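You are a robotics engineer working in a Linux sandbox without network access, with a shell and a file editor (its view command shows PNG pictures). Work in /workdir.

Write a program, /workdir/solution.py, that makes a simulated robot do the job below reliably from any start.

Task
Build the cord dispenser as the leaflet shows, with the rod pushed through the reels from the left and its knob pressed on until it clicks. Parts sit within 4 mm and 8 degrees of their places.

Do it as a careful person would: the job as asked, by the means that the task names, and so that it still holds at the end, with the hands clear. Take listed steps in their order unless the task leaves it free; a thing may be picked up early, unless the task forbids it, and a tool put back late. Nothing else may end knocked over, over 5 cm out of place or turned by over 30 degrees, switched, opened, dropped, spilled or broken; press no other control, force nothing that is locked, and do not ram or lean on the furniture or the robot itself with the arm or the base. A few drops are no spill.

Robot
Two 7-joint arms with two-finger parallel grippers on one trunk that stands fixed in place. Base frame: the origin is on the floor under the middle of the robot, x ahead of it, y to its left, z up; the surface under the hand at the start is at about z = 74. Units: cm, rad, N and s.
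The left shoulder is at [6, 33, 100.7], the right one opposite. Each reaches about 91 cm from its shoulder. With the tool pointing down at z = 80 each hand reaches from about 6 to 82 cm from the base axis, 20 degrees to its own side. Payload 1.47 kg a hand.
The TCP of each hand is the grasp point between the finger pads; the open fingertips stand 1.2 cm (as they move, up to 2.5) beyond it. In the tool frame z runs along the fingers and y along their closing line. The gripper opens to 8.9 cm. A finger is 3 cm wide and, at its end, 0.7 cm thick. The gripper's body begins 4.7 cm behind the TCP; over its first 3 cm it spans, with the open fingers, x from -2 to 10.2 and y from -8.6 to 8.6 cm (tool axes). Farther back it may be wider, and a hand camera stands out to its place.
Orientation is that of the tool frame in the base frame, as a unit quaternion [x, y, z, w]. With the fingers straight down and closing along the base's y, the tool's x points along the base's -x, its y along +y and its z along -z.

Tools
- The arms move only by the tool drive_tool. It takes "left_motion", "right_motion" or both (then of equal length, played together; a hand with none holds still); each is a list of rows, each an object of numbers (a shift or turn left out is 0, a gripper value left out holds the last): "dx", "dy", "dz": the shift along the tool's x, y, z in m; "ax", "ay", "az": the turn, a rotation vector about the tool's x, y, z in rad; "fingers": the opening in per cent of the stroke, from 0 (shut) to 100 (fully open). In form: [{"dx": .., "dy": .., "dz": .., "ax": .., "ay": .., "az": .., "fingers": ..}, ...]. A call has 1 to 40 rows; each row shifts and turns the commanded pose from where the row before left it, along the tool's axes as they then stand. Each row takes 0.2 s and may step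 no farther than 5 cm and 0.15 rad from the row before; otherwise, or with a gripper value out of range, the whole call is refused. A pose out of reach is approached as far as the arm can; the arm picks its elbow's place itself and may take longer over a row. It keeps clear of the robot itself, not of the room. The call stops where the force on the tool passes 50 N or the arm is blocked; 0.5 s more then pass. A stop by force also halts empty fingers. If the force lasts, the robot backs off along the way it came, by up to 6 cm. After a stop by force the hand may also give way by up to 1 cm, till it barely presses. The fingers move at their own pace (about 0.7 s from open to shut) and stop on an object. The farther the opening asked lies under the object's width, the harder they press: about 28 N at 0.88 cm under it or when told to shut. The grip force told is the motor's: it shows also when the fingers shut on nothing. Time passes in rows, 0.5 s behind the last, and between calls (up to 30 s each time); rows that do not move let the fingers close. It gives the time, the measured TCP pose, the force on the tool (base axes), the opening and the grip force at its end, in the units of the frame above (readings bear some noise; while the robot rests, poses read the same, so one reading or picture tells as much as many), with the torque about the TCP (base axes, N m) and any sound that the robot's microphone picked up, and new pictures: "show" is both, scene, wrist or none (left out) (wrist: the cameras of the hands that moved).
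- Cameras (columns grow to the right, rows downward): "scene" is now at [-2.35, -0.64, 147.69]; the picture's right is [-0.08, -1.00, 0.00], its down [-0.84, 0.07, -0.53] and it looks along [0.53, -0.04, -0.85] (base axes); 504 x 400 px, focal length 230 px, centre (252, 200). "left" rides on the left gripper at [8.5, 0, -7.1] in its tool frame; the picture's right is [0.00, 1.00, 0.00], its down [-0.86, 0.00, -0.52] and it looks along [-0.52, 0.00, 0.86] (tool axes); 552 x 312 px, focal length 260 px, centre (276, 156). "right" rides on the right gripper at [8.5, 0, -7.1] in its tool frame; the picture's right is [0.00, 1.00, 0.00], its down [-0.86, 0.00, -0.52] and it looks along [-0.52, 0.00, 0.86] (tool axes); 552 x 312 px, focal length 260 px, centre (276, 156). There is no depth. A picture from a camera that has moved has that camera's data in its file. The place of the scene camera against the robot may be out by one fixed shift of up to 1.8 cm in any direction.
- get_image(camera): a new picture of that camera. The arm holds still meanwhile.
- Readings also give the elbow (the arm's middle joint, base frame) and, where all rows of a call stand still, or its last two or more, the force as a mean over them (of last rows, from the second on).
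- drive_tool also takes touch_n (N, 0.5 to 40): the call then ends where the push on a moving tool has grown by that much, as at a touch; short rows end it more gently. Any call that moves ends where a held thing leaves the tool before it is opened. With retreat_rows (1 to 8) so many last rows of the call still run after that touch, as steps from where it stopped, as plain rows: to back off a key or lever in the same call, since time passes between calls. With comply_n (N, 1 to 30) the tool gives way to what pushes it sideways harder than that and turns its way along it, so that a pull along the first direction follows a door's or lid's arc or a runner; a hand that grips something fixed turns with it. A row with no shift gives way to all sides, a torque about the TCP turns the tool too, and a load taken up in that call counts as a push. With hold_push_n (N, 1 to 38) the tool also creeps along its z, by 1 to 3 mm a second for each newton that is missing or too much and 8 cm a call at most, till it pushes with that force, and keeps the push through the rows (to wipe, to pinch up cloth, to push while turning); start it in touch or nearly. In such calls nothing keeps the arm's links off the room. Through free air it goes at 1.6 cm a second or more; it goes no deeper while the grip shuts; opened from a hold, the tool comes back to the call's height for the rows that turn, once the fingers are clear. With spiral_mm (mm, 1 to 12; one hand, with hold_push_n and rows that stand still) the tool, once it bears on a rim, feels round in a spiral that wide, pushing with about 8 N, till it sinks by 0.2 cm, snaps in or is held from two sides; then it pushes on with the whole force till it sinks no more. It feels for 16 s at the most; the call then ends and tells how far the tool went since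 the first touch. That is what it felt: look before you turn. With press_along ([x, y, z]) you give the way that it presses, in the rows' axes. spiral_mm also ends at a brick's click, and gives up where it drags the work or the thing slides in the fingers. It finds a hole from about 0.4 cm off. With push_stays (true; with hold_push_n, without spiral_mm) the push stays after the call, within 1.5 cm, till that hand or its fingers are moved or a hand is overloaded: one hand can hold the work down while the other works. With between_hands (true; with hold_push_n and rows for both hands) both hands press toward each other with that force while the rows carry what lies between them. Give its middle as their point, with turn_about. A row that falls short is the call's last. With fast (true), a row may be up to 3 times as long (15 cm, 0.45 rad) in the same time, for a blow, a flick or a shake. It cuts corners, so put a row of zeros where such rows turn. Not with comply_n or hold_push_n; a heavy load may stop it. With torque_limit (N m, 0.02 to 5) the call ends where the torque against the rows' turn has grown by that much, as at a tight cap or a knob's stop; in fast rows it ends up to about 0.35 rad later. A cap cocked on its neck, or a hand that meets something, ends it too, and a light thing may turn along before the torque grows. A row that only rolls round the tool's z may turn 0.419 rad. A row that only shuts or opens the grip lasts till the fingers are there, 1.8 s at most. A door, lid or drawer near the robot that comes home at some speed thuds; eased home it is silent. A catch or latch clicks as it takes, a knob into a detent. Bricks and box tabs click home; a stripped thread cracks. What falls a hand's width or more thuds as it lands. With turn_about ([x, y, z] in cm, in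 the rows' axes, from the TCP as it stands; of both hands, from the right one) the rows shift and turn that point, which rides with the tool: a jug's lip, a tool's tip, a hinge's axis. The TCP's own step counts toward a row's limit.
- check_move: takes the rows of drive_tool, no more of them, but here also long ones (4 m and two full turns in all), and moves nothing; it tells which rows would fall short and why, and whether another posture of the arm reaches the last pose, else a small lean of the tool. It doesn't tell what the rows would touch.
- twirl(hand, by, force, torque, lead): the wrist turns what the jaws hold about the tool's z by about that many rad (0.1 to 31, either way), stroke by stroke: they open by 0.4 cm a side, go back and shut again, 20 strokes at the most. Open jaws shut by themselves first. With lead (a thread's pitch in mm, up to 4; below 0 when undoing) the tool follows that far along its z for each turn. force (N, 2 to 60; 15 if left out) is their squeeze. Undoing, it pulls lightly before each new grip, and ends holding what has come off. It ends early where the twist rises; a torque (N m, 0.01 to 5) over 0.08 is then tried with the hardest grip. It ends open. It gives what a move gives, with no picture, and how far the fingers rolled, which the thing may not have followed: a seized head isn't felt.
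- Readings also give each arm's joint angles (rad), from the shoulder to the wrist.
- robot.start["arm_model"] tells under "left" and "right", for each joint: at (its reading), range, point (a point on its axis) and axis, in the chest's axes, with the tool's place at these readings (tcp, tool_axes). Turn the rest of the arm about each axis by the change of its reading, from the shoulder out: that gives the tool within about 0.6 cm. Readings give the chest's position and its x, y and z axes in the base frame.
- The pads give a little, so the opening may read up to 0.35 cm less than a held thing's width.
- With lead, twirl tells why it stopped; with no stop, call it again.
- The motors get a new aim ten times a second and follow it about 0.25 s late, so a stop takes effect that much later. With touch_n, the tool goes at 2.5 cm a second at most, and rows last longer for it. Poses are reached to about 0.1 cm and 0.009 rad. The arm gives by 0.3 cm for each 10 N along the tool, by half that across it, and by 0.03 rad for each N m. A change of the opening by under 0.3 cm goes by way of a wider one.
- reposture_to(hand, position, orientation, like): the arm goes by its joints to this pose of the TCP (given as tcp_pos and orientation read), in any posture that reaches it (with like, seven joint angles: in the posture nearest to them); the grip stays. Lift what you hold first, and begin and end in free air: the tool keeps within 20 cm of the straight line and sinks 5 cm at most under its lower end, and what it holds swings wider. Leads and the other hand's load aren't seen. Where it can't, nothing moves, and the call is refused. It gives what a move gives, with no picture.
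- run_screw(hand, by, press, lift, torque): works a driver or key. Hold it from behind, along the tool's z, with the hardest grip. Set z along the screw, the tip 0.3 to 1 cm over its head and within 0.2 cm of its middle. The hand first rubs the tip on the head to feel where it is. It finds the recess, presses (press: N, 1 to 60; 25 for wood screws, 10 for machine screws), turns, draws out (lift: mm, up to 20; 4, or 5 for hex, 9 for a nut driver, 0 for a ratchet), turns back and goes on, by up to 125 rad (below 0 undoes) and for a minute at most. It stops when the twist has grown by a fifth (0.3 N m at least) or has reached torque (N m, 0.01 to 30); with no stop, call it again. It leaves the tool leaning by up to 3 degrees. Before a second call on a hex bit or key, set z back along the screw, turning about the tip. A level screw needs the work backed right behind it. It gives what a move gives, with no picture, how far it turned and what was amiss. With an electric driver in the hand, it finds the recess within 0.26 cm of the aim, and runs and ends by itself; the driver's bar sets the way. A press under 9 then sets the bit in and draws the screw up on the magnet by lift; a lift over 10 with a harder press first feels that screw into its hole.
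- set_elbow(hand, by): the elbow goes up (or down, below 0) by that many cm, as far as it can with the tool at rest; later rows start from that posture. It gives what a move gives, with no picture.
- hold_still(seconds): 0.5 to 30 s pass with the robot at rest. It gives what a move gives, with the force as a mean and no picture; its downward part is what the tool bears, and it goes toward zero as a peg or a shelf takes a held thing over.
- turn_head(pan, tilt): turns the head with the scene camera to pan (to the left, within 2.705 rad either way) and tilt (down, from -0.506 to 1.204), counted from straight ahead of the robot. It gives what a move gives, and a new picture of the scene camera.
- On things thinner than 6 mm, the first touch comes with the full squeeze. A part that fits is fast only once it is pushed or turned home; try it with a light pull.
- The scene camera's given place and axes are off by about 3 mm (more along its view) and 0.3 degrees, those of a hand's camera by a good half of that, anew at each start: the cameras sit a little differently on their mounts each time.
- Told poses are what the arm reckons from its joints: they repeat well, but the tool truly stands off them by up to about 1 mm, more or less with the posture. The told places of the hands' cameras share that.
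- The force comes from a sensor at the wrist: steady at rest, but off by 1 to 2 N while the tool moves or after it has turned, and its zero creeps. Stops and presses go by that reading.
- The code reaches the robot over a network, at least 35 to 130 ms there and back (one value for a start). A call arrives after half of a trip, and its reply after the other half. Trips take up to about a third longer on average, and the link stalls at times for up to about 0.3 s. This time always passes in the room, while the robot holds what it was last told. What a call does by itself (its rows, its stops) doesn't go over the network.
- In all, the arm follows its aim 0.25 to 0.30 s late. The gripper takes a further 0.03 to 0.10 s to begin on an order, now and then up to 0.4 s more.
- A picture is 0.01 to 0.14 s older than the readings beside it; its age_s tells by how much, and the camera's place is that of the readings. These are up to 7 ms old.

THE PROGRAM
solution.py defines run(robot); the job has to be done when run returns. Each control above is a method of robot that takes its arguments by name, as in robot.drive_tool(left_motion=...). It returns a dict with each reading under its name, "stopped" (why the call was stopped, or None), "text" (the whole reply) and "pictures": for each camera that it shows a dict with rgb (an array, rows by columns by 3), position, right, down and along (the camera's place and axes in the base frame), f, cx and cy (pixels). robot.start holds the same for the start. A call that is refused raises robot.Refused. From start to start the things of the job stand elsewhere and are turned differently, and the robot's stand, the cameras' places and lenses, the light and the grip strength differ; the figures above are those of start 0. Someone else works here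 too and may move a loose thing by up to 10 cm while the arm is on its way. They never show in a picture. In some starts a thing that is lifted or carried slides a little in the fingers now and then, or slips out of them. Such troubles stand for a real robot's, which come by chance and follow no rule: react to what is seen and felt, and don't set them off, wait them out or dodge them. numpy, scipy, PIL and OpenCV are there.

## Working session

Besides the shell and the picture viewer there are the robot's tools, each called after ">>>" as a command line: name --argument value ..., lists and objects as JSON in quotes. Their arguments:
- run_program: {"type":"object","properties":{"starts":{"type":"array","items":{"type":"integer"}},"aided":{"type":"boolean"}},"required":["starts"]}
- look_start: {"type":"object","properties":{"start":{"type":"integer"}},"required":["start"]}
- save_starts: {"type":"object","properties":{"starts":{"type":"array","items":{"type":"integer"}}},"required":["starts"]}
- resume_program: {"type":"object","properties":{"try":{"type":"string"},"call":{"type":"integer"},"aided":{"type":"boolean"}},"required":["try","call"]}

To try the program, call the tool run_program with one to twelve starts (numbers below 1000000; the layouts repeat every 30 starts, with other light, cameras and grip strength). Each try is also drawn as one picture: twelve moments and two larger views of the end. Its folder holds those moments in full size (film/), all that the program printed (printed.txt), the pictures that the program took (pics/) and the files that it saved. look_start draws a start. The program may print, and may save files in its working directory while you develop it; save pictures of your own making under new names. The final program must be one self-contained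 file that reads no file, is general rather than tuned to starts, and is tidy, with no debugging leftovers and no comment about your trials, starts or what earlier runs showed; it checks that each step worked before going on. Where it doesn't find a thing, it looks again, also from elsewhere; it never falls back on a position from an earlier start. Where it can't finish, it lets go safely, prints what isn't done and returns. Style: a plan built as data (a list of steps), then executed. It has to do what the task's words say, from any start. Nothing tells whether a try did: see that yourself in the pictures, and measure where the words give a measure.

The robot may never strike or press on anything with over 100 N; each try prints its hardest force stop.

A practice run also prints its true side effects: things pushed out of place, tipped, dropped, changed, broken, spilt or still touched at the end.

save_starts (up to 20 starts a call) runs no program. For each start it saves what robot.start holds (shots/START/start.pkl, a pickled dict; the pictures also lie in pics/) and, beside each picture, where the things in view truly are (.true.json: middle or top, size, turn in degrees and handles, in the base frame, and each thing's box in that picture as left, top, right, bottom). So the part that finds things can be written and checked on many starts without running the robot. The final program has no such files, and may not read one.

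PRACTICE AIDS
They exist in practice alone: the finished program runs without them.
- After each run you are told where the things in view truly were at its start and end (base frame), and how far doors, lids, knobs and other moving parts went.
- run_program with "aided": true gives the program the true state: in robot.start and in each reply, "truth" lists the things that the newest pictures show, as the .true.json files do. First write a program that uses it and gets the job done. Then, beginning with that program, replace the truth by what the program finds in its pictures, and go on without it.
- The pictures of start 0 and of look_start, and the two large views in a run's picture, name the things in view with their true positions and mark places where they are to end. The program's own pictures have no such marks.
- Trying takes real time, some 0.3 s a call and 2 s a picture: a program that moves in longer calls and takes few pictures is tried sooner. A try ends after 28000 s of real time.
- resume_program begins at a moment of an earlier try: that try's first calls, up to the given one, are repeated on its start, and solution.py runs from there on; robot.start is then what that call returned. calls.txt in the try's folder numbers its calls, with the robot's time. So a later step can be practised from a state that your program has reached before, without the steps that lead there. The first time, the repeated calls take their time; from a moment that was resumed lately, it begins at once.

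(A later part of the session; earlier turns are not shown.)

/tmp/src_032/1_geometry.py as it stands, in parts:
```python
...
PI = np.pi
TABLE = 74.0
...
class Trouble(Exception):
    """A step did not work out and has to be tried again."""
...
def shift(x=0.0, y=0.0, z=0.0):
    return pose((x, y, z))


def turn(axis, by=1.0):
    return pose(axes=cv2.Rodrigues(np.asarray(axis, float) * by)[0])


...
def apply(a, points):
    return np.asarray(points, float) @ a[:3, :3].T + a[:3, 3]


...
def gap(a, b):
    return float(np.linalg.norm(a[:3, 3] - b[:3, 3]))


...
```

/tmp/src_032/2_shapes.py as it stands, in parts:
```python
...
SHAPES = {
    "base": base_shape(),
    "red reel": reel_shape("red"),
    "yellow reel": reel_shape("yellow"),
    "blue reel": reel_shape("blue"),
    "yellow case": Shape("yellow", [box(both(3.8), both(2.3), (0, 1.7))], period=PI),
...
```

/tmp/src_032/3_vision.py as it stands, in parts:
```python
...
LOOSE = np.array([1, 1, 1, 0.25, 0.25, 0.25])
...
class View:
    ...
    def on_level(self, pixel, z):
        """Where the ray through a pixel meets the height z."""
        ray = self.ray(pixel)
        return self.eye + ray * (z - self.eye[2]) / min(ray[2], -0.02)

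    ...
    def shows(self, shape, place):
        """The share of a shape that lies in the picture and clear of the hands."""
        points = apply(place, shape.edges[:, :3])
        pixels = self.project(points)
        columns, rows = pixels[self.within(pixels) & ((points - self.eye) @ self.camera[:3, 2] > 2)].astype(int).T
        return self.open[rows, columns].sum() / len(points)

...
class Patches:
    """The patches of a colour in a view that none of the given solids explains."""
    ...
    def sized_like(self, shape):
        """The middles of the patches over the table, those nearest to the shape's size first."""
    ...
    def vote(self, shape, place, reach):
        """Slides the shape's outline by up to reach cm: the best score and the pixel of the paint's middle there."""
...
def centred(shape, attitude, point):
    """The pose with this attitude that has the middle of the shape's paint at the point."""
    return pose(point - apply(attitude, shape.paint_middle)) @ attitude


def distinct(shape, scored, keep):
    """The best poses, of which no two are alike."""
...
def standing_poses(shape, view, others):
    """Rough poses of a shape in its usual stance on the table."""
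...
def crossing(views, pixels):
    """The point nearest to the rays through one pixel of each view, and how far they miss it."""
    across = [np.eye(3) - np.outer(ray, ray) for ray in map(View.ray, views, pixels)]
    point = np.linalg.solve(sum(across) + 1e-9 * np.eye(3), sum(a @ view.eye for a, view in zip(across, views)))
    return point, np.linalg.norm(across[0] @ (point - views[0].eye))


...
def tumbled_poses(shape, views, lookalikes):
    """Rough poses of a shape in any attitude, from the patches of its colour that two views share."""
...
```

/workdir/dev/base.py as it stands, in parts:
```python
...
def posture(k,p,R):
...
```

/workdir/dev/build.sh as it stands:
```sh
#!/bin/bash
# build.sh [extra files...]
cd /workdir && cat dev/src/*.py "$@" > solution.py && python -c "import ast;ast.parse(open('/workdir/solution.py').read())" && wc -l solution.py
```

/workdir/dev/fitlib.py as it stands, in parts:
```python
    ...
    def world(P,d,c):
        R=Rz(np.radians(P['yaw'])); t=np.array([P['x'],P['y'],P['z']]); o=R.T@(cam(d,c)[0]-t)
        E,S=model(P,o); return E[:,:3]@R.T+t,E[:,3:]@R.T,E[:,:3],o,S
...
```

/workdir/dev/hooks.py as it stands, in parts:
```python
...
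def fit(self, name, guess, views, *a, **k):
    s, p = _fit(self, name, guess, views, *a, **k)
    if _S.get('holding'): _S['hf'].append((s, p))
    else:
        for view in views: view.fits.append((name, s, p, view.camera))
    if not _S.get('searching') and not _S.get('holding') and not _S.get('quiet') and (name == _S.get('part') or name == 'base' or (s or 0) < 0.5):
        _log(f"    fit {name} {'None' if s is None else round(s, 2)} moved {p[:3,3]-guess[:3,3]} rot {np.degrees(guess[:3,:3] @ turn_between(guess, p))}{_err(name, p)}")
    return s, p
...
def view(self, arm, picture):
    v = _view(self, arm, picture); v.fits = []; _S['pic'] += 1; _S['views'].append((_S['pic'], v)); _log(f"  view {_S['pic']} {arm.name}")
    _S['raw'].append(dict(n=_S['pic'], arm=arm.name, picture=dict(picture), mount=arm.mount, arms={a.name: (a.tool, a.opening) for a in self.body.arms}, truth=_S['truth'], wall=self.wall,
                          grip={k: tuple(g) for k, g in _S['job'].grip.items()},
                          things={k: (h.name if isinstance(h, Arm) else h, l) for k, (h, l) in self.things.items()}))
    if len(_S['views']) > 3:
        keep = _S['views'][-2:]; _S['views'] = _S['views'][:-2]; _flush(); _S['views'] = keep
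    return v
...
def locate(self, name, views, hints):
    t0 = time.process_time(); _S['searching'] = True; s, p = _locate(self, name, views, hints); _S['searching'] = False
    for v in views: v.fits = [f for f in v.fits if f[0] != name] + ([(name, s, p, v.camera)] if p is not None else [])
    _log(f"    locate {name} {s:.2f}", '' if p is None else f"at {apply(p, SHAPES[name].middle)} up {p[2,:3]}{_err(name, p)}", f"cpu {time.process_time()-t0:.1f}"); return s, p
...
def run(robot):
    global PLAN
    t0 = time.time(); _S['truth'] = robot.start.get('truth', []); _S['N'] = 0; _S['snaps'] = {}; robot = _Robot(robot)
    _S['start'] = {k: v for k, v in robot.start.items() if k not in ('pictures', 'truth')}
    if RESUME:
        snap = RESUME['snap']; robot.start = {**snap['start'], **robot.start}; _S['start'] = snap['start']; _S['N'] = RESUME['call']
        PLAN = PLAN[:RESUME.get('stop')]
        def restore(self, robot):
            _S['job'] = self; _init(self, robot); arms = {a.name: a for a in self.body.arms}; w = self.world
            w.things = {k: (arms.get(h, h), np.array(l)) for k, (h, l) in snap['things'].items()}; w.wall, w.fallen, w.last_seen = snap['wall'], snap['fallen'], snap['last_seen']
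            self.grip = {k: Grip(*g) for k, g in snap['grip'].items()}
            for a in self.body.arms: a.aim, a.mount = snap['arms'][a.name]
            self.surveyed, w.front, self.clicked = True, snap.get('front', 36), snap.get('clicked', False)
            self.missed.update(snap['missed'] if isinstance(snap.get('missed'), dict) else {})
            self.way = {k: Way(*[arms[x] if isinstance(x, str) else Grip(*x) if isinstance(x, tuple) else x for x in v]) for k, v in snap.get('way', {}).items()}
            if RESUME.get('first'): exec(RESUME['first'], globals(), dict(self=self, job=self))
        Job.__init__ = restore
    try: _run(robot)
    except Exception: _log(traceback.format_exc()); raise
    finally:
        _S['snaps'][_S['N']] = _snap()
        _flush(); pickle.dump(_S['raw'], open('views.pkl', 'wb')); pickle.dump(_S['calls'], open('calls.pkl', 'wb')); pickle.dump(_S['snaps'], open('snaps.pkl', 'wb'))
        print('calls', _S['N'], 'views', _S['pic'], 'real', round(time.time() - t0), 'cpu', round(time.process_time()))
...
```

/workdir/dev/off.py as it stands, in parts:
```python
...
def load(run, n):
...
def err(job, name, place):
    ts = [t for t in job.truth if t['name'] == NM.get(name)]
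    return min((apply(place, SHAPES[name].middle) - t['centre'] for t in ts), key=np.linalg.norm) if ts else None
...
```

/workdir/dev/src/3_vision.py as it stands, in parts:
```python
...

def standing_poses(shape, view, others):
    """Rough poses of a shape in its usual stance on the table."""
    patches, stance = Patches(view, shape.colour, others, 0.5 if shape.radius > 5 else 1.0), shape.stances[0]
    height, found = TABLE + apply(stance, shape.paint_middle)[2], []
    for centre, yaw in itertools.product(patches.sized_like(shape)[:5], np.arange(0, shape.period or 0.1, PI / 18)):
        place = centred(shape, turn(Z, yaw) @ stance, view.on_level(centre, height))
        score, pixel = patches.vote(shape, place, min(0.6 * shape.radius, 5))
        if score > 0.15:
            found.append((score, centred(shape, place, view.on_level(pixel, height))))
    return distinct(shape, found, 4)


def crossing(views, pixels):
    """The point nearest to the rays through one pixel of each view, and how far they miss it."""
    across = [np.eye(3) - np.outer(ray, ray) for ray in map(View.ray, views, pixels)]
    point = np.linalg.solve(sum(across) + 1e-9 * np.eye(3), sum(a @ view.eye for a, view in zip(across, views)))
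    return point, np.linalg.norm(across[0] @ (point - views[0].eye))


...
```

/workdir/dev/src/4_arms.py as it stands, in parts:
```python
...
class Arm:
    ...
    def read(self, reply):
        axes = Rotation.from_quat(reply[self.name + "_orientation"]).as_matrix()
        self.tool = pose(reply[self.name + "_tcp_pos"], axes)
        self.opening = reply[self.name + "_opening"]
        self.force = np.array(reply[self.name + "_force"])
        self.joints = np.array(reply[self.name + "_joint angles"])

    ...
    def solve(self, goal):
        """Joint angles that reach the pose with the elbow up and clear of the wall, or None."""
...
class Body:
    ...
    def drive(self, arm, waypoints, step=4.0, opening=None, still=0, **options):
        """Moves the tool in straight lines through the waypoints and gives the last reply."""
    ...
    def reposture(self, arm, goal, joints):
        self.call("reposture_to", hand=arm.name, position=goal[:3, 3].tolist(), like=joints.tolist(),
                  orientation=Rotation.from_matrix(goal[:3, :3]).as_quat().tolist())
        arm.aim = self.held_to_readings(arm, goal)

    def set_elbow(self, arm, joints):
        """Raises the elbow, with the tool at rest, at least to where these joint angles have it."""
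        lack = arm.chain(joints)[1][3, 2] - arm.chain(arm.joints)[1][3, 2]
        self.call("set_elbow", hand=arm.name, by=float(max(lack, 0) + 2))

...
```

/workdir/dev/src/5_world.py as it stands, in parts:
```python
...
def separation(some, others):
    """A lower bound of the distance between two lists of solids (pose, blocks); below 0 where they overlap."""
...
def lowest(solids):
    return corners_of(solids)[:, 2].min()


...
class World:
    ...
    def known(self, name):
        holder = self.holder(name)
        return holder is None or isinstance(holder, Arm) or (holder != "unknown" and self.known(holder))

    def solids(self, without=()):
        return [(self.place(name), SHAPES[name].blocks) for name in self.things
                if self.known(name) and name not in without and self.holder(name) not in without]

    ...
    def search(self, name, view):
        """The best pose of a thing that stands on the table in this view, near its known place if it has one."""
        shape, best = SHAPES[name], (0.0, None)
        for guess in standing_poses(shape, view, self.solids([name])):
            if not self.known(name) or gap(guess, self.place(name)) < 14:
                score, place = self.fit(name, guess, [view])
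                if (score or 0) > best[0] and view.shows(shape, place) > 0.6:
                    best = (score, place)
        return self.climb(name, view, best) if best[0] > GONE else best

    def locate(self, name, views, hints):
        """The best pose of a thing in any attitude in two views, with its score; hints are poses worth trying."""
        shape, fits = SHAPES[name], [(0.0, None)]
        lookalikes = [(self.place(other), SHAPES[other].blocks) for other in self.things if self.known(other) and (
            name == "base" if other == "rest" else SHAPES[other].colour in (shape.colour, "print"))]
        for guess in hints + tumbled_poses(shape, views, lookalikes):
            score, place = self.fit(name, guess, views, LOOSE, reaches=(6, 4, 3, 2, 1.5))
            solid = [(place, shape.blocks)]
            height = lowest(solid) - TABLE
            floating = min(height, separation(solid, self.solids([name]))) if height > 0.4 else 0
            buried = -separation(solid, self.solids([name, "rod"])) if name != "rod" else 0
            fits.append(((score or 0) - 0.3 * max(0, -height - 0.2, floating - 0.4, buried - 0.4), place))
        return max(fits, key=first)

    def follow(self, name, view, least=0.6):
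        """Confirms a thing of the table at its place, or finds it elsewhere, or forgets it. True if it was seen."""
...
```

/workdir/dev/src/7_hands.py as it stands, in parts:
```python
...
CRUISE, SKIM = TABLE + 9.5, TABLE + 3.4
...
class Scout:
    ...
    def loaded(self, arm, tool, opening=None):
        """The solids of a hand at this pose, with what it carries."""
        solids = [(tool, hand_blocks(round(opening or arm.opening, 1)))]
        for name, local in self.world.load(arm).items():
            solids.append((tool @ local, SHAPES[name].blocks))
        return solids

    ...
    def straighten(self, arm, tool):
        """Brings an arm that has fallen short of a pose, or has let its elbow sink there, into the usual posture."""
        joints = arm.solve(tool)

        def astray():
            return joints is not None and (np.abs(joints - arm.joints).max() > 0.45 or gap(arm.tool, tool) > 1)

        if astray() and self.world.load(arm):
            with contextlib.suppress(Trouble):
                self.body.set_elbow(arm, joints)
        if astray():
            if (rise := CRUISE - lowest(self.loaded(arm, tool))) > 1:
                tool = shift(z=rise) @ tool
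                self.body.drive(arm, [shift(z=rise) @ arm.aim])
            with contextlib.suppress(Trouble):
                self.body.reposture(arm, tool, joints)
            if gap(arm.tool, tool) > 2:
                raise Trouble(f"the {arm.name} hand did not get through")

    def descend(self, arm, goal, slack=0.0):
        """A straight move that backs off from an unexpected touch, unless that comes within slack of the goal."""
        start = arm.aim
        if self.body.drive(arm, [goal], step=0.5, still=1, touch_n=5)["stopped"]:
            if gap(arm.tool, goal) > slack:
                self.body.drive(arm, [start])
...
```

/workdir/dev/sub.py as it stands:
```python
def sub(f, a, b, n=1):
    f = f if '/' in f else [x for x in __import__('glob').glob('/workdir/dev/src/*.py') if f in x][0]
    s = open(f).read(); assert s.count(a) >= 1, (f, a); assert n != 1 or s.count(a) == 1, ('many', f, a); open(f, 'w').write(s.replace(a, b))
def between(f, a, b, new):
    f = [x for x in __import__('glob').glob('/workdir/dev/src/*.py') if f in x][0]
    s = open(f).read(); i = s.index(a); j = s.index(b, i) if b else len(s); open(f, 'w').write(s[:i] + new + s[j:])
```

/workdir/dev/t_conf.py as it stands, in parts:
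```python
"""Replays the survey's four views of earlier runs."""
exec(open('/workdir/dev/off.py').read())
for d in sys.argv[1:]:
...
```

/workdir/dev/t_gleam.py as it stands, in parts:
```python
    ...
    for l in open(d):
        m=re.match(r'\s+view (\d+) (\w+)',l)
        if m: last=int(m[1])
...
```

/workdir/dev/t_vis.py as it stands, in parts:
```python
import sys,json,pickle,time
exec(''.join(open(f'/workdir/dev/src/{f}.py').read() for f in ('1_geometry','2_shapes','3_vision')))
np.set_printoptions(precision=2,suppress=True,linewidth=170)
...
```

```bash
cd /workdir; export OMP_NUM_THREADS=1 OPENBLAS_NUM_THREADS=1; cat > /tmp/hunts.py <<'E'
exec(open('/workdir/dev/off.py').read())
import re
out=[]
files=sorted(glob.glob('/workdir/runs/02[3-9]*/dev.log')+glob.glob('/workdir/runs/03*/dev.log'))
part=int(sys.argv[2])
for k,f in enumerate(files):
    if k%2!=part: continue
    run=f.split('/')[-2]; seen=[]
    if not any('> hunt' in l for l in open(f)): continue
    R=pickle.load(open(f.replace('dev.log','views.pkl'),'rb'))
    raws=lambda run: R
    for l in open(f):
        if m:=re.match(r'  view (\d+)',l): seen.append(int(m.group(1)))
        if m:=re.match(r'\s+locate (.+?) [\d.]+',l):
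            name=m.group(1)
            if name=='rod' and len(seen)>12: continue
            try:
                job,v2,arm=load(run,seen[-1]); _,v1,_=load(run,seen[-2])
            except Exception as e: print(run,e); continue
            job.world.things.pop(name,None)
            t0=time.process_time(); s,p=job.world.locate(name,[v1,v2],[])
            e=None if p is None else err(job,name,p)
            out.append((run,seen[-1],name,round(s,2),None if e is None else round(float(np.linalg.norm(e)),2),round(time.process_time()-t0,1)))
pickle.dump(out,open(f'/tmp/h_{sys.argv[1]}_{part}.pkl','wb'))
E
(python /tmp/hunts.py old 0 & python /tmp/hunts.py old 1; wait) 2>&1 | tail -5
cat > /tmp/p.py <<'E'
exec(open('/workdir/dev/sub.py').read())
between('3_vision', 'def standing_poses(', 'def crossing(', '''def resting_poses(shape, view, others, stance):
    """Rough poses of a shape in this stance on the table."""
    patches = Patches(view, shape.colour, others, 0.5 if shape.radius > 5 else 1.0)
    height, found = TABLE + apply(stance, shape.paint_middle)[2], []
    yaws = np.arange(0, (shape.period or 0.1) if abs(stance[2, 2]) > 0.5 else 2 * PI, PI / 18)
    for centre, yaw in itertools.product(patches.sized_like(shape)[:5], yaws):
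        place = centred(shape, turn(Z, yaw) @ stance, view.on_level(centre, height))
        score, pixel = patches.vote(shape, place, min(0.6 * shape.radius, 5))
        if score > 0.15:
            found.append((score, centred(shape, place, view.on_level(pixel, height))))
    return distinct(shape, found, 4)


''')
sub('5_world', 'standing_poses(shape, view, self.solids([name])):', 'resting_poses(shape, view, self.solids([name]), shape.stances[0]):')
sub('5_world', '''        for guess in hints + tumbled_poses(shape, views, lookalikes):
''', '''        resting = [guess for view, stance in itertools.product(views, shape.stances)
                   for guess in resting_poses(shape, view, self.solids([name]), stance)]
        for guess in hints + resting + tumbled_poses(shape, views, lookalikes):
''')
sub('7_hands', '''        """Brings an arm that has fallen short of a pose, or has let its elbow sink there, into the usual posture."""
        joints = arm.solve(tool)

        def astray():
            return joints is not None and (np.abs(joints - arm.joints).max() > 0.45 or gap(arm.tool, tool) > 1)

        if astray() and self.world.load(arm):
            with contextlib.suppress(Trouble):
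                self.body.set_elbow(arm, joints)
        if astray():
            if (rise := CRUISE - lowest(self.loaded(arm, tool))) > 1:
                tool = shift(z=rise) @ tool
                self.body.drive(arm, [shift(z=rise) @ arm.aim])
            with contextlib.suppress(Trouble):
                self.body.reposture(arm, tool, joints)
            if gap(arm.tool, tool) > 2:
                raise Trouble(f"the {arm.name} hand did not get through")
''', '''        """Brings an arm that has fallen short of a pose, or has let its elbow sink there, into the usual posture.

        Close over the table there is no room for the tool to swing: the elbow alone is raised, or else the hand.
        """
        joints, rise = arm.solve(tool), CRUISE - lowest(self.loaded(arm, tool))

        def astray(slack):
            return joints is not None and (np.abs(joints - arm.joints).max() > slack or gap(arm.tool, tool) > 1)

        if not astray(0.45):
            return
        if rise > 4.5:
            with contextlib.suppress(Trouble):
                self.body.set_elbow(arm, joints)
            if not astray(0.8):
                return
            tool = shift(z=rise) @ tool
            self.body.drive(arm, [shift(z=rise) @ arm.aim])
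        with contextlib.suppress(Trouble):
            self.body.reposture(arm, tool, joints)
        if gap(arm.tool, tool) > 2:
            raise Trouble(f"the {arm.name} hand did not get through")
''')
E
python /tmp/p.py; grep -rn standing_poses dev/src dev/hooks.py; echo done
```

```text
done
```

```bash
cd /workdir; export OMP_NUM_THREADS=1 OPENBLAS_NUM_THREADS=1; (python /tmp/hunts.py new 0 & python /tmp/hunts.py new 1; wait) 2>&1 | tail -5; cat > /tmp/cmp.py <<'E'
import pickle,sys
L=lambda t: sorted(sum((pickle.load(open(f'/tmp/h_{t}_{k}.pkl','rb')) for k in (0,1)),[]))
a,b=L(sys.argv[1]),L(sys.argv[2]); print(len(a),len(b))
for x,y in zip(a,b):
    if abs(x[3]-y[3])>0.04 and max(x[3],y[3])>0.3: print(x,y[3:])
for t,r in zip(sys.argv[1:],(a,b)):
    print(t,'true>0.45',sum(s>0.45 and e is not None and e<1 for _,_,_,s,e,_ in r),'false>0.45',[(n[:4],s) for _,_,n,s,e,_ in r if s>0.45 and (e is None or e>=1)],'false>0.3',sum(s>0.3 and (e is None or e>=1) for _,_,_,s,e,_ in r),'cpu max',max(c for *_,c in r))
E
python /tmp/cmp.py old new
```

```text
146 146
('026_start26', 97, 'comb', np.float64(0.43), 0.29, 0.6) (0.76, 0.06, 1.5)
('026_start26', 109, 'comb', np.float64(0.38), 0.2, 0.9) (0.75, 0.06, 1.8)
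('026_start29', 83, 'knob', 0.68, 0.08, 2.1) (0.77, 0.03, 2.4)
('029_start39', 101, 'knob', 0.36, 19.24, 1.7) (0.52, 41.55, 2.2)
('029_start39', 115, 'knob', np.float64(0.31), 19.25, 1.8) (0.64, 0.28, 2.3)
('032_start3', 87, 'knob', np.float64(0.25), 99.36, 1.6) (0.4, 93.37, 1.6)
('032_start3', 93, 'knob', 0.0, None, 0.0) (np.float64(0.53), 91.28, 0.2)
('032_start3', 95, 'knob', 0.0, None, 0.0) (np.float64(0.39), 90.53, 0.4)
('032_start3', 97, 'knob', np.float64(0.57), 101.82, 1.7) (np.float64(0.94), 120.55, 1.8)
('032_start3', 103, 'knob', np.float64(0.57), 100.98, 1.5) (0.69, 95.11, 1.4)
('032_start3', 105, 'knob', 0.0, None, 1.1) (0.51, 81.94, 1.3)
('032_start3', 111, 'knob', np.float64(0.38), 95.47, 0.8) (1.0, 96.41, 1.2)
('032_start3', 121, 'knob', 0.0, None, 0.0) (np.float64(0.34), 90.6, 0.1)
('032_start3', 127, 'knob', 0.0, None, 0.7) (0.93, 96.56, 1.1)
('032_start3', 131, 'knob', 0.0, None, 0.0) (0.41, 90.49, 0.3)
('032_start3', 133, 'knob', np.float64(0.23), 101.1, 1.3) (np.float64(0.31), 93.14, 1.5)
('032_start3', 145, 'knob', 0.43, 102.46, 0.9) (0.83, 120.62, 1.1)
('032_start3', 153, 'knob', 0.26, 98.22, 1.2) (0.99, 96.44, 1.5)
('032_start3', 157, 'knob', 0.0, None, 0.0) (0.37, 100.36, 0.2)
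('032_start3', 159, 'knob', np.float64(0.21), 101.38, 1.3) (np.float64(0.63), 90.47, 1.8)
('032_start3', 169, 'knob', 0.0, None, 1.1) (np.float64(0.41), 83.97, 1.9)
('032_start3', 181, 'knob', np.float64(0.24), 101.06, 1.3) (np.float64(0.32), 93.57, 1.9)
('032_start3', 185, 'knob', 0.0, None, 0.0) (np.float64(0.32), 91.12, 0.5)
('032_start3', 187, 'knob', 0.44, 102.32, 1.1) (0.84, 120.52, 1.8)
('032_start3', 189, 'knob', 0.0, None, 0.3) (0.54, 86.28, 0.7)
('032_start3', 206, 'knob', 0.25, 98.57, 1.2) (1.0, 93.14, 2.1)
('032_start3', 210, 'knob', 0.0, None, 0.0) (np.float64(0.42), 90.46, 0.5)
('032_start3', 216, 'knob', np.float64(0.66), 101.27, 1.3) (0.77, 94.73, 1.7)
('032_start3', 224, 'knob', 0.61, 101.87, 1.4) (0.93, 120.61, 1.7)
('032_start3', 233, 'knob', 0.0, None, 0.9) (0.97, 92.79, 1.7)
('032_start3', 237, 'knob', 0.33, 99.66, 1.6) (0.58, 80.95, 2.3)
('032_start3', 245, 'knob', 0.0, None, 0.0) (0.95, 93.34, 0.5)
('032_start3', 249, 'knob', np.float64(0.33), 103.18, 1.5) (0.54, 80.69, 2.7)
('032_start43', 89, 'knob', 0.74, 0.29, 0.9) (0.85, 0.12, 1.7)
('034_start29', 85, 'comb', np.float64(0.6), 0.36, 0.9) (np.float64(0.67), 0.26, 2.1)
('034_start43', 87, 'comb', 0.0, None, 0.2) (np.float64(0.81), 0.16, 1.3)
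('034_start43', 89, 'comb', 0.0, None, 0.0) (np.float64(0.45), 1.08, 1.1)
('034_start43', 91, 'comb', 0.0, None, 0.0) (np.float64(0.54), 0.48, 1.1)
('034_start43', 93, 'comb', np.float64(0.02), 0.65, 0.1) (0.84, 0.19, 1.2)
('034_start43', 95, 'comb', 0.0, None, 0.0) (np.float64(0.41), 2.83, 1.2)
old true>0.45 63 false>0.45 [('rod', 0.48), ('knob', np.float64(0.57)), ('knob', np.float64(0.57)), ('knob', 0.79), ('knob', np.float64(0.48)), ('knob', 0.99), ('knob', np.float64(0.5)), ('knob', np.float64(0.66)), ('knob', 0.61), ('knob', 0.48)] false>0.3 24 cpu max 6.9
new true>0.45 69 false>0.45 [('rod', 0.48), ('knob', 0.52), ('knob', np.float64(0.53)), ('knob', np.float64(0.94)), ('knob', 0.69), ('knob', 0.51), ('knob', 1.0), ('knob', 0.93), ('knob', 0.79), ('knob', 0.83), ('knob', 0.99), ('knob', np.float64(0.63)), ('knob', np.float64(0.48)), ('knob', 0.99), ('knob', 0.84), ('knob', 0.54), ('knob', np.float64(0.5)), ('knob', 1.0), ('knob', 0.77), ('knob', 0.93), ('knob', 0.48), ('knob', 0.97), ('knob', 0.58), ('knob', 0.95), ('knob', 0.54)] false>0.3 44 cpu max 6.8
```

```bash
cd /workdir; export OMP_NUM_THREADS=1 OPENBLAS_NUM_THREADS=1; grep -n "TABLE_AREA =" dev/src/*; cat > /tmp/p.py <<'E'
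exec(open('/workdir/dev/sub.py').read())
sub('5_world', '''            fits.append(((score or 0) - 0.3 * max(0, -height - 0.2, floating - 0.4, buried - 0.4), place))
''', '''            unseen = 0.6 - min(view.shows(shape, place) for view in views)
            doubt = max(0, 0.3 * max(-height - 0.2, floating - 0.4, buried - 0.4), unseen)
            fits.append(((score or 0) - doubt, place))
''')
E
python /tmp/p.py; sed -i 's/round(time.process_time()-t0,1)))/round(time.process_time()-t0,1), None if p is None else apply(p,SHAPES[name].middle).round(1).tolist()))/; s/round(s,2)/round(float(s),2)/' /tmp/hunts.py; sed -i 's/_,_,_,s,e,_ in/_,_,_,s,e,*_ in/g; s/_,_,n,s,e,_ in/_,_,n,s,e,*_ in/; s/max(c for \*_,c in r)/max(x[5] for x in r)/' /tmp/cmp.py;  (python /tmp/hunts.py new 0 & python /tmp/hunts.py new 1; wait) 2>&1 | tail -5; python /tmp/cmp.py old new | sed 's/np.float64//g'
```

```text
dev/src/1_geometry.py:18:TABLE_AREA = ((15.0, 95.0), (-60.0, 52.0))
146 146
('026_start26', 97, 'comb', (0.43), 0.29, 0.6) (0.76, 0.06, 1.7, [31.6, 4.4, 75.4])
('026_start26', 109, 'comb', (0.38), 0.2, 0.9) (0.75, 0.06, 1.9, [29.1, 9.9, 75.5])
('026_start29', 83, 'knob', 0.68, 0.08, 2.1) (0.77, 0.03, 2.5, [30.8, -8.2, 75.1])
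('029_start39', 101, 'knob', 0.36, 19.24, 1.7) (0.48, 0.38, 2.8, [54.9, -12.1, 74.7])
('029_start39', 115, 'knob', (0.31), 19.25, 1.8) (0.64, 0.28, 2.9, [55.3, -12.3, 75.1])
('032_start3', 87, 'knob', (0.25), 99.36, 1.6) (0.32, 93.37, 2.0, [43.6, -45.9, 75.3])
('032_start3', 111, 'knob', (0.38), 95.47, 0.8) (0.48, 96.41, 1.3, [19.2, 27.5, 75.3])
('032_start3', 127, 'knob', 0.0, None, 0.7) (0.57, 97.08, 1.6, [19.5, 27.8, 75.8])
('032_start3', 133, 'knob', (0.23), 101.1, 1.3) (0.31, 93.14, 2.1, [43.4, -46.0, 75.1])
('032_start3', 137, 'knob', 0.79, 101.41, 1.3) (0.52, 101.29, 1.9, [44.6, 1.1, 81.9])
('032_start3', 153, 'knob', 0.26, 98.22, 1.2) (0.52, 93.81, 2.3, [19.7, 21.2, 76.1])
('032_start3', 171, 'knob', 0.99, 96.15, 0.7) (0.82, 96.11, 1.7, [19.2, 27.1, 75.2])
('032_start3', 181, 'knob', (0.24), 101.06, 1.3) (0.32, 93.57, 2.0, [44.1, -46.0, 75.1])
('032_start3', 206, 'knob', 0.25, 98.57, 1.2) (0.62, 93.14, 2.0, [19.3, 21.1, 75.5])
('032_start3', 216, 'knob', (0.66), 101.27, 1.3) (0.58, 101.27, 1.7, [44.6, 1.1, 81.8])
('032_start3', 233, 'knob', 0.0, None, 0.9) (0.59, 92.79, 1.8, [19.4, 20.2, 75.6])
('032_start3', 245, 'knob', 0.0, None, 0.0) (0.38, 93.34, 0.5, [19.3, 21.4, 75.6])
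('032_start43', 89, 'knob', 0.74, 0.29, 0.9) (0.85, 0.12, 1.6, [45.6, -11.5, 75.2])
('034_start29', 85, 'comb', (0.6), 0.36, 0.9) (0.67, 0.26, 2.3, [29.0, -9.9, 74.7])
('034_start43', 87, 'comb', 0.0, None, 0.2) (0.81, 0.16, 1.5, [47.3, 7.5, 74.7])
('034_start43', 89, 'comb', 0.0, None, 0.0) (0.45, 1.08, 1.2, [48.1, 7.3, 75.6])
('034_start43', 91, 'comb', 0.0, None, 0.0) (0.54, 0.48, 1.2, [47.1, 7.4, 74.4])
('034_start43', 93, 'comb', (0.02), 0.65, 0.1) (0.84, 0.19, 1.3, [47.5, 7.6, 74.9])
('034_start43', 95, 'comb', 0.0, None, 0.0) (0.41, 2.83, 1.2, [48.4, 5.9, 77.0])
old true>0.45 63 false>0.45 [('rod', 0.48), ('knob', (0.57)), ('knob', (0.57)), ('knob', 0.79), ('knob', (0.48)), ('knob', 0.99), ('knob', (0.5)), ('knob', (0.66)), ('knob', 0.61), ('knob', 0.48)] false>0.3 24 cpu max 6.9
new true>0.45 70 false>0.45 [('rod', 0.48), ('knob', 0.57), ('knob', 0.57), ('knob', 0.48), ('knob', 0.57), ('knob', 0.52), ('knob', 0.52), ('knob', 0.48), ('knob', 0.82), ('knob', 0.5), ('knob', 0.62), ('knob', 0.58), ('knob', 0.61), ('knob', 0.48), ('knob', 0.59)] false>0.3 32 cpu max 8.4
```

```bash
cd /workdir; export OMP_NUM_THREADS=1 OPENBLAS_NUM_THREADS=1; cat > /tmp/p.py <<'E'
exec(open('/workdir/dev/sub.py').read())
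between('5_world', '    def locate(self', '    def follow(self', '''    def doubt(self, name, place, views):
        """What speaks against a pose: that the thing would float, sink into something or be out of a view."""
        solid = [(place, SHAPES[name].blocks)]
        height = lowest(solid) - TABLE
        floating = min(height, separation(solid, self.solids([name])))
        buried = -separation(solid, self.solids([name, "rod"])) if name != "rod" else 0
        unseen = 0.6 - min(view.shows(SHAPES[name], place) for view in views)
        return max(0, 0.3 * max(-height - 0.2, floating - 0.4, buried - 0.4), unseen)

    def locate(self, name, views, hints):
        """The best pose of a thing in any attitude in two views, with its score; hints are poses worth trying."""
        shape, fits = SHAPES[name], [(0.0, None)]
        akin = (shape.colour, "print") + ("red",) * (shape.colour == "brown")
        lookalikes = [(self.place(other), SHAPES[other].blocks) for other in self.things
                      if self.known(other) and (name == "base" if other == "rest" else SHAPES[other].colour in akin)]
        resting = [guess for view, stance in itertools.product(views, shape.stances)
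                   for guess in resting_poses(shape, view, self.solids([name]), stance)]
        for guess in hints + resting + tumbled_poses(shape, views, lookalikes):
            score, place = self.fit(name, guess, views, LOOSE, reaches=(6, 4, 3, 2, 1.5))
            fits.append(((score or 0) - self.doubt(name, place, views), place))
        return max(fits, key=first)

''')
E
python /tmp/p.py; (python /tmp/hunts.py new 0 & python /tmp/hunts.py new 1; wait) 2>&1 | tail -5; python /tmp/cmp.py old new | sed 's/np.float64//g' | grep -v 032_start3; python - <<'E'
import pickle
r=sorted(sum((pickle.load(open(f'/tmp/h_new_{k}.pkl','rb')) for k in (0,1)),[]))
for x in r:
    if x[3]>0.4 and (x[4] is None or x[4]>=1): print(x)
E
dev/build.sh dev/hooks.py
```

```text
146 146
('026_start26', 97, 'comb', (0.43), 0.29, 0.6) (0.76, 0.06, 2.1, [31.6, 4.4, 75.4])
('026_start26', 109, 'comb', (0.38), 0.2, 0.9) (0.75, 0.06, 2.2, [29.1, 9.9, 75.5])
('026_start29', 83, 'knob', 0.68, 0.08, 2.1) (0.77, 0.03, 2.8, [30.8, -8.2, 75.1])
('029_start39', 101, 'knob', 0.36, 19.24, 1.7) (0.51, 0.44, 2.4, [54.9, -12.4, 74.7])
('029_start39', 115, 'knob', (0.31), 19.25, 1.8) (0.64, 0.28, 2.7, [55.3, -12.3, 75.1])
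('032_start43', 89, 'knob', 0.74, 0.29, 0.9) (0.85, 0.12, 1.7, [45.6, -11.5, 75.2])
('034_start29', 85, 'comb', (0.6), 0.36, 0.9) (0.67, 0.26, 2.4, [29.0, -9.9, 74.7])
('034_start43', 87, 'comb', 0.0, None, 0.2) (0.81, 0.16, 1.4, [47.3, 7.5, 74.7])
('034_start43', 89, 'comb', 0.0, None, 0.0) (0.45, 1.08, 1.1, [48.1, 7.3, 75.6])
('034_start43', 91, 'comb', 0.0, None, 0.0) (0.54, 0.48, 1.1, [47.1, 7.4, 74.4])
('034_start43', 93, 'comb', (0.02), 0.65, 0.1) (0.84, 0.19, 1.3, [47.5, 7.6, 74.9])
('034_start43', 95, 'comb', 0.0, None, 0.0) (0.41, 2.83, 1.3, [48.4, 5.9, 77.0])
old true>0.45 63 false>0.45 [('rod', 0.48), ('knob', (0.57)), ('knob', (0.57)), ('knob', 0.79), ('knob', (0.48)), ('knob', 0.99), ('knob', (0.5)), ('knob', (0.66)), ('knob', 0.61), ('knob', 0.48)] false>0.3 24 cpu max 6.9
new true>0.45 70 false>0.45 [('rod', 0.48), ('knob', 0.55), ('knob', 0.48), ('knob', 0.57), ('knob', 0.52), ('knob', 0.52), ('knob', 0.82), ('knob', 0.55), ('knob', 0.62), ('knob', 0.51), ('knob', 0.61), ('knob', 0.59)] false>0.3 22 cpu max 9.0
('028_start28', 4, 'rod', 0.48, 7.08, 7.6, [47.2, 25.5, 81.2])
('032_start3', 97, 'knob', 0.55, 102.31, 1.9, [46.5, 13.4, 76.5])
('032_start3', 111, 'knob', 0.48, 96.41, 1.4, [19.2, 27.5, 75.3])
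('032_start3', 127, 'knob', 0.57, 97.08, 1.8, [19.5, 27.8, 75.8])
('032_start3', 145, 'knob', 0.52, 101.86, 1.9, [46.3, 13.6, 75.9])
('032_start3', 153, 'knob', 0.52, 93.81, 2.0, [19.7, 21.2, 76.1])
('032_start3', 171, 'knob', 0.82, 96.11, 1.3, [19.2, 27.1, 75.2])
('032_start3', 187, 'knob', 0.55, 101.92, 1.5, [46.2, 13.9, 75.9])
('032_start3', 202, 'knob', 0.42, 103.81, 1.3, [39.6, 25.5, 75.9])
('032_start3', 206, 'knob', 0.62, 93.14, 1.9, [19.3, 21.1, 75.5])
('032_start3', 216, 'knob', 0.51, 98.88, 1.5, [48.8, -3.5, 77.2])
('032_start3', 224, 'knob', 0.61, 101.87, 1.6, [46.1, 13.8, 76.0])
('032_start3', 233, 'knob', 0.59, 92.79, 1.7, [19.4, 20.2, 75.6])
('034_start43', 89, 'comb', 0.45, 1.08, 1.1, [48.1, 7.3, 75.6])
('034_start43', 95, 'comb', 0.41, 2.83, 1.3, [48.4, 5.9, 77.0])
2306 solution.py
```

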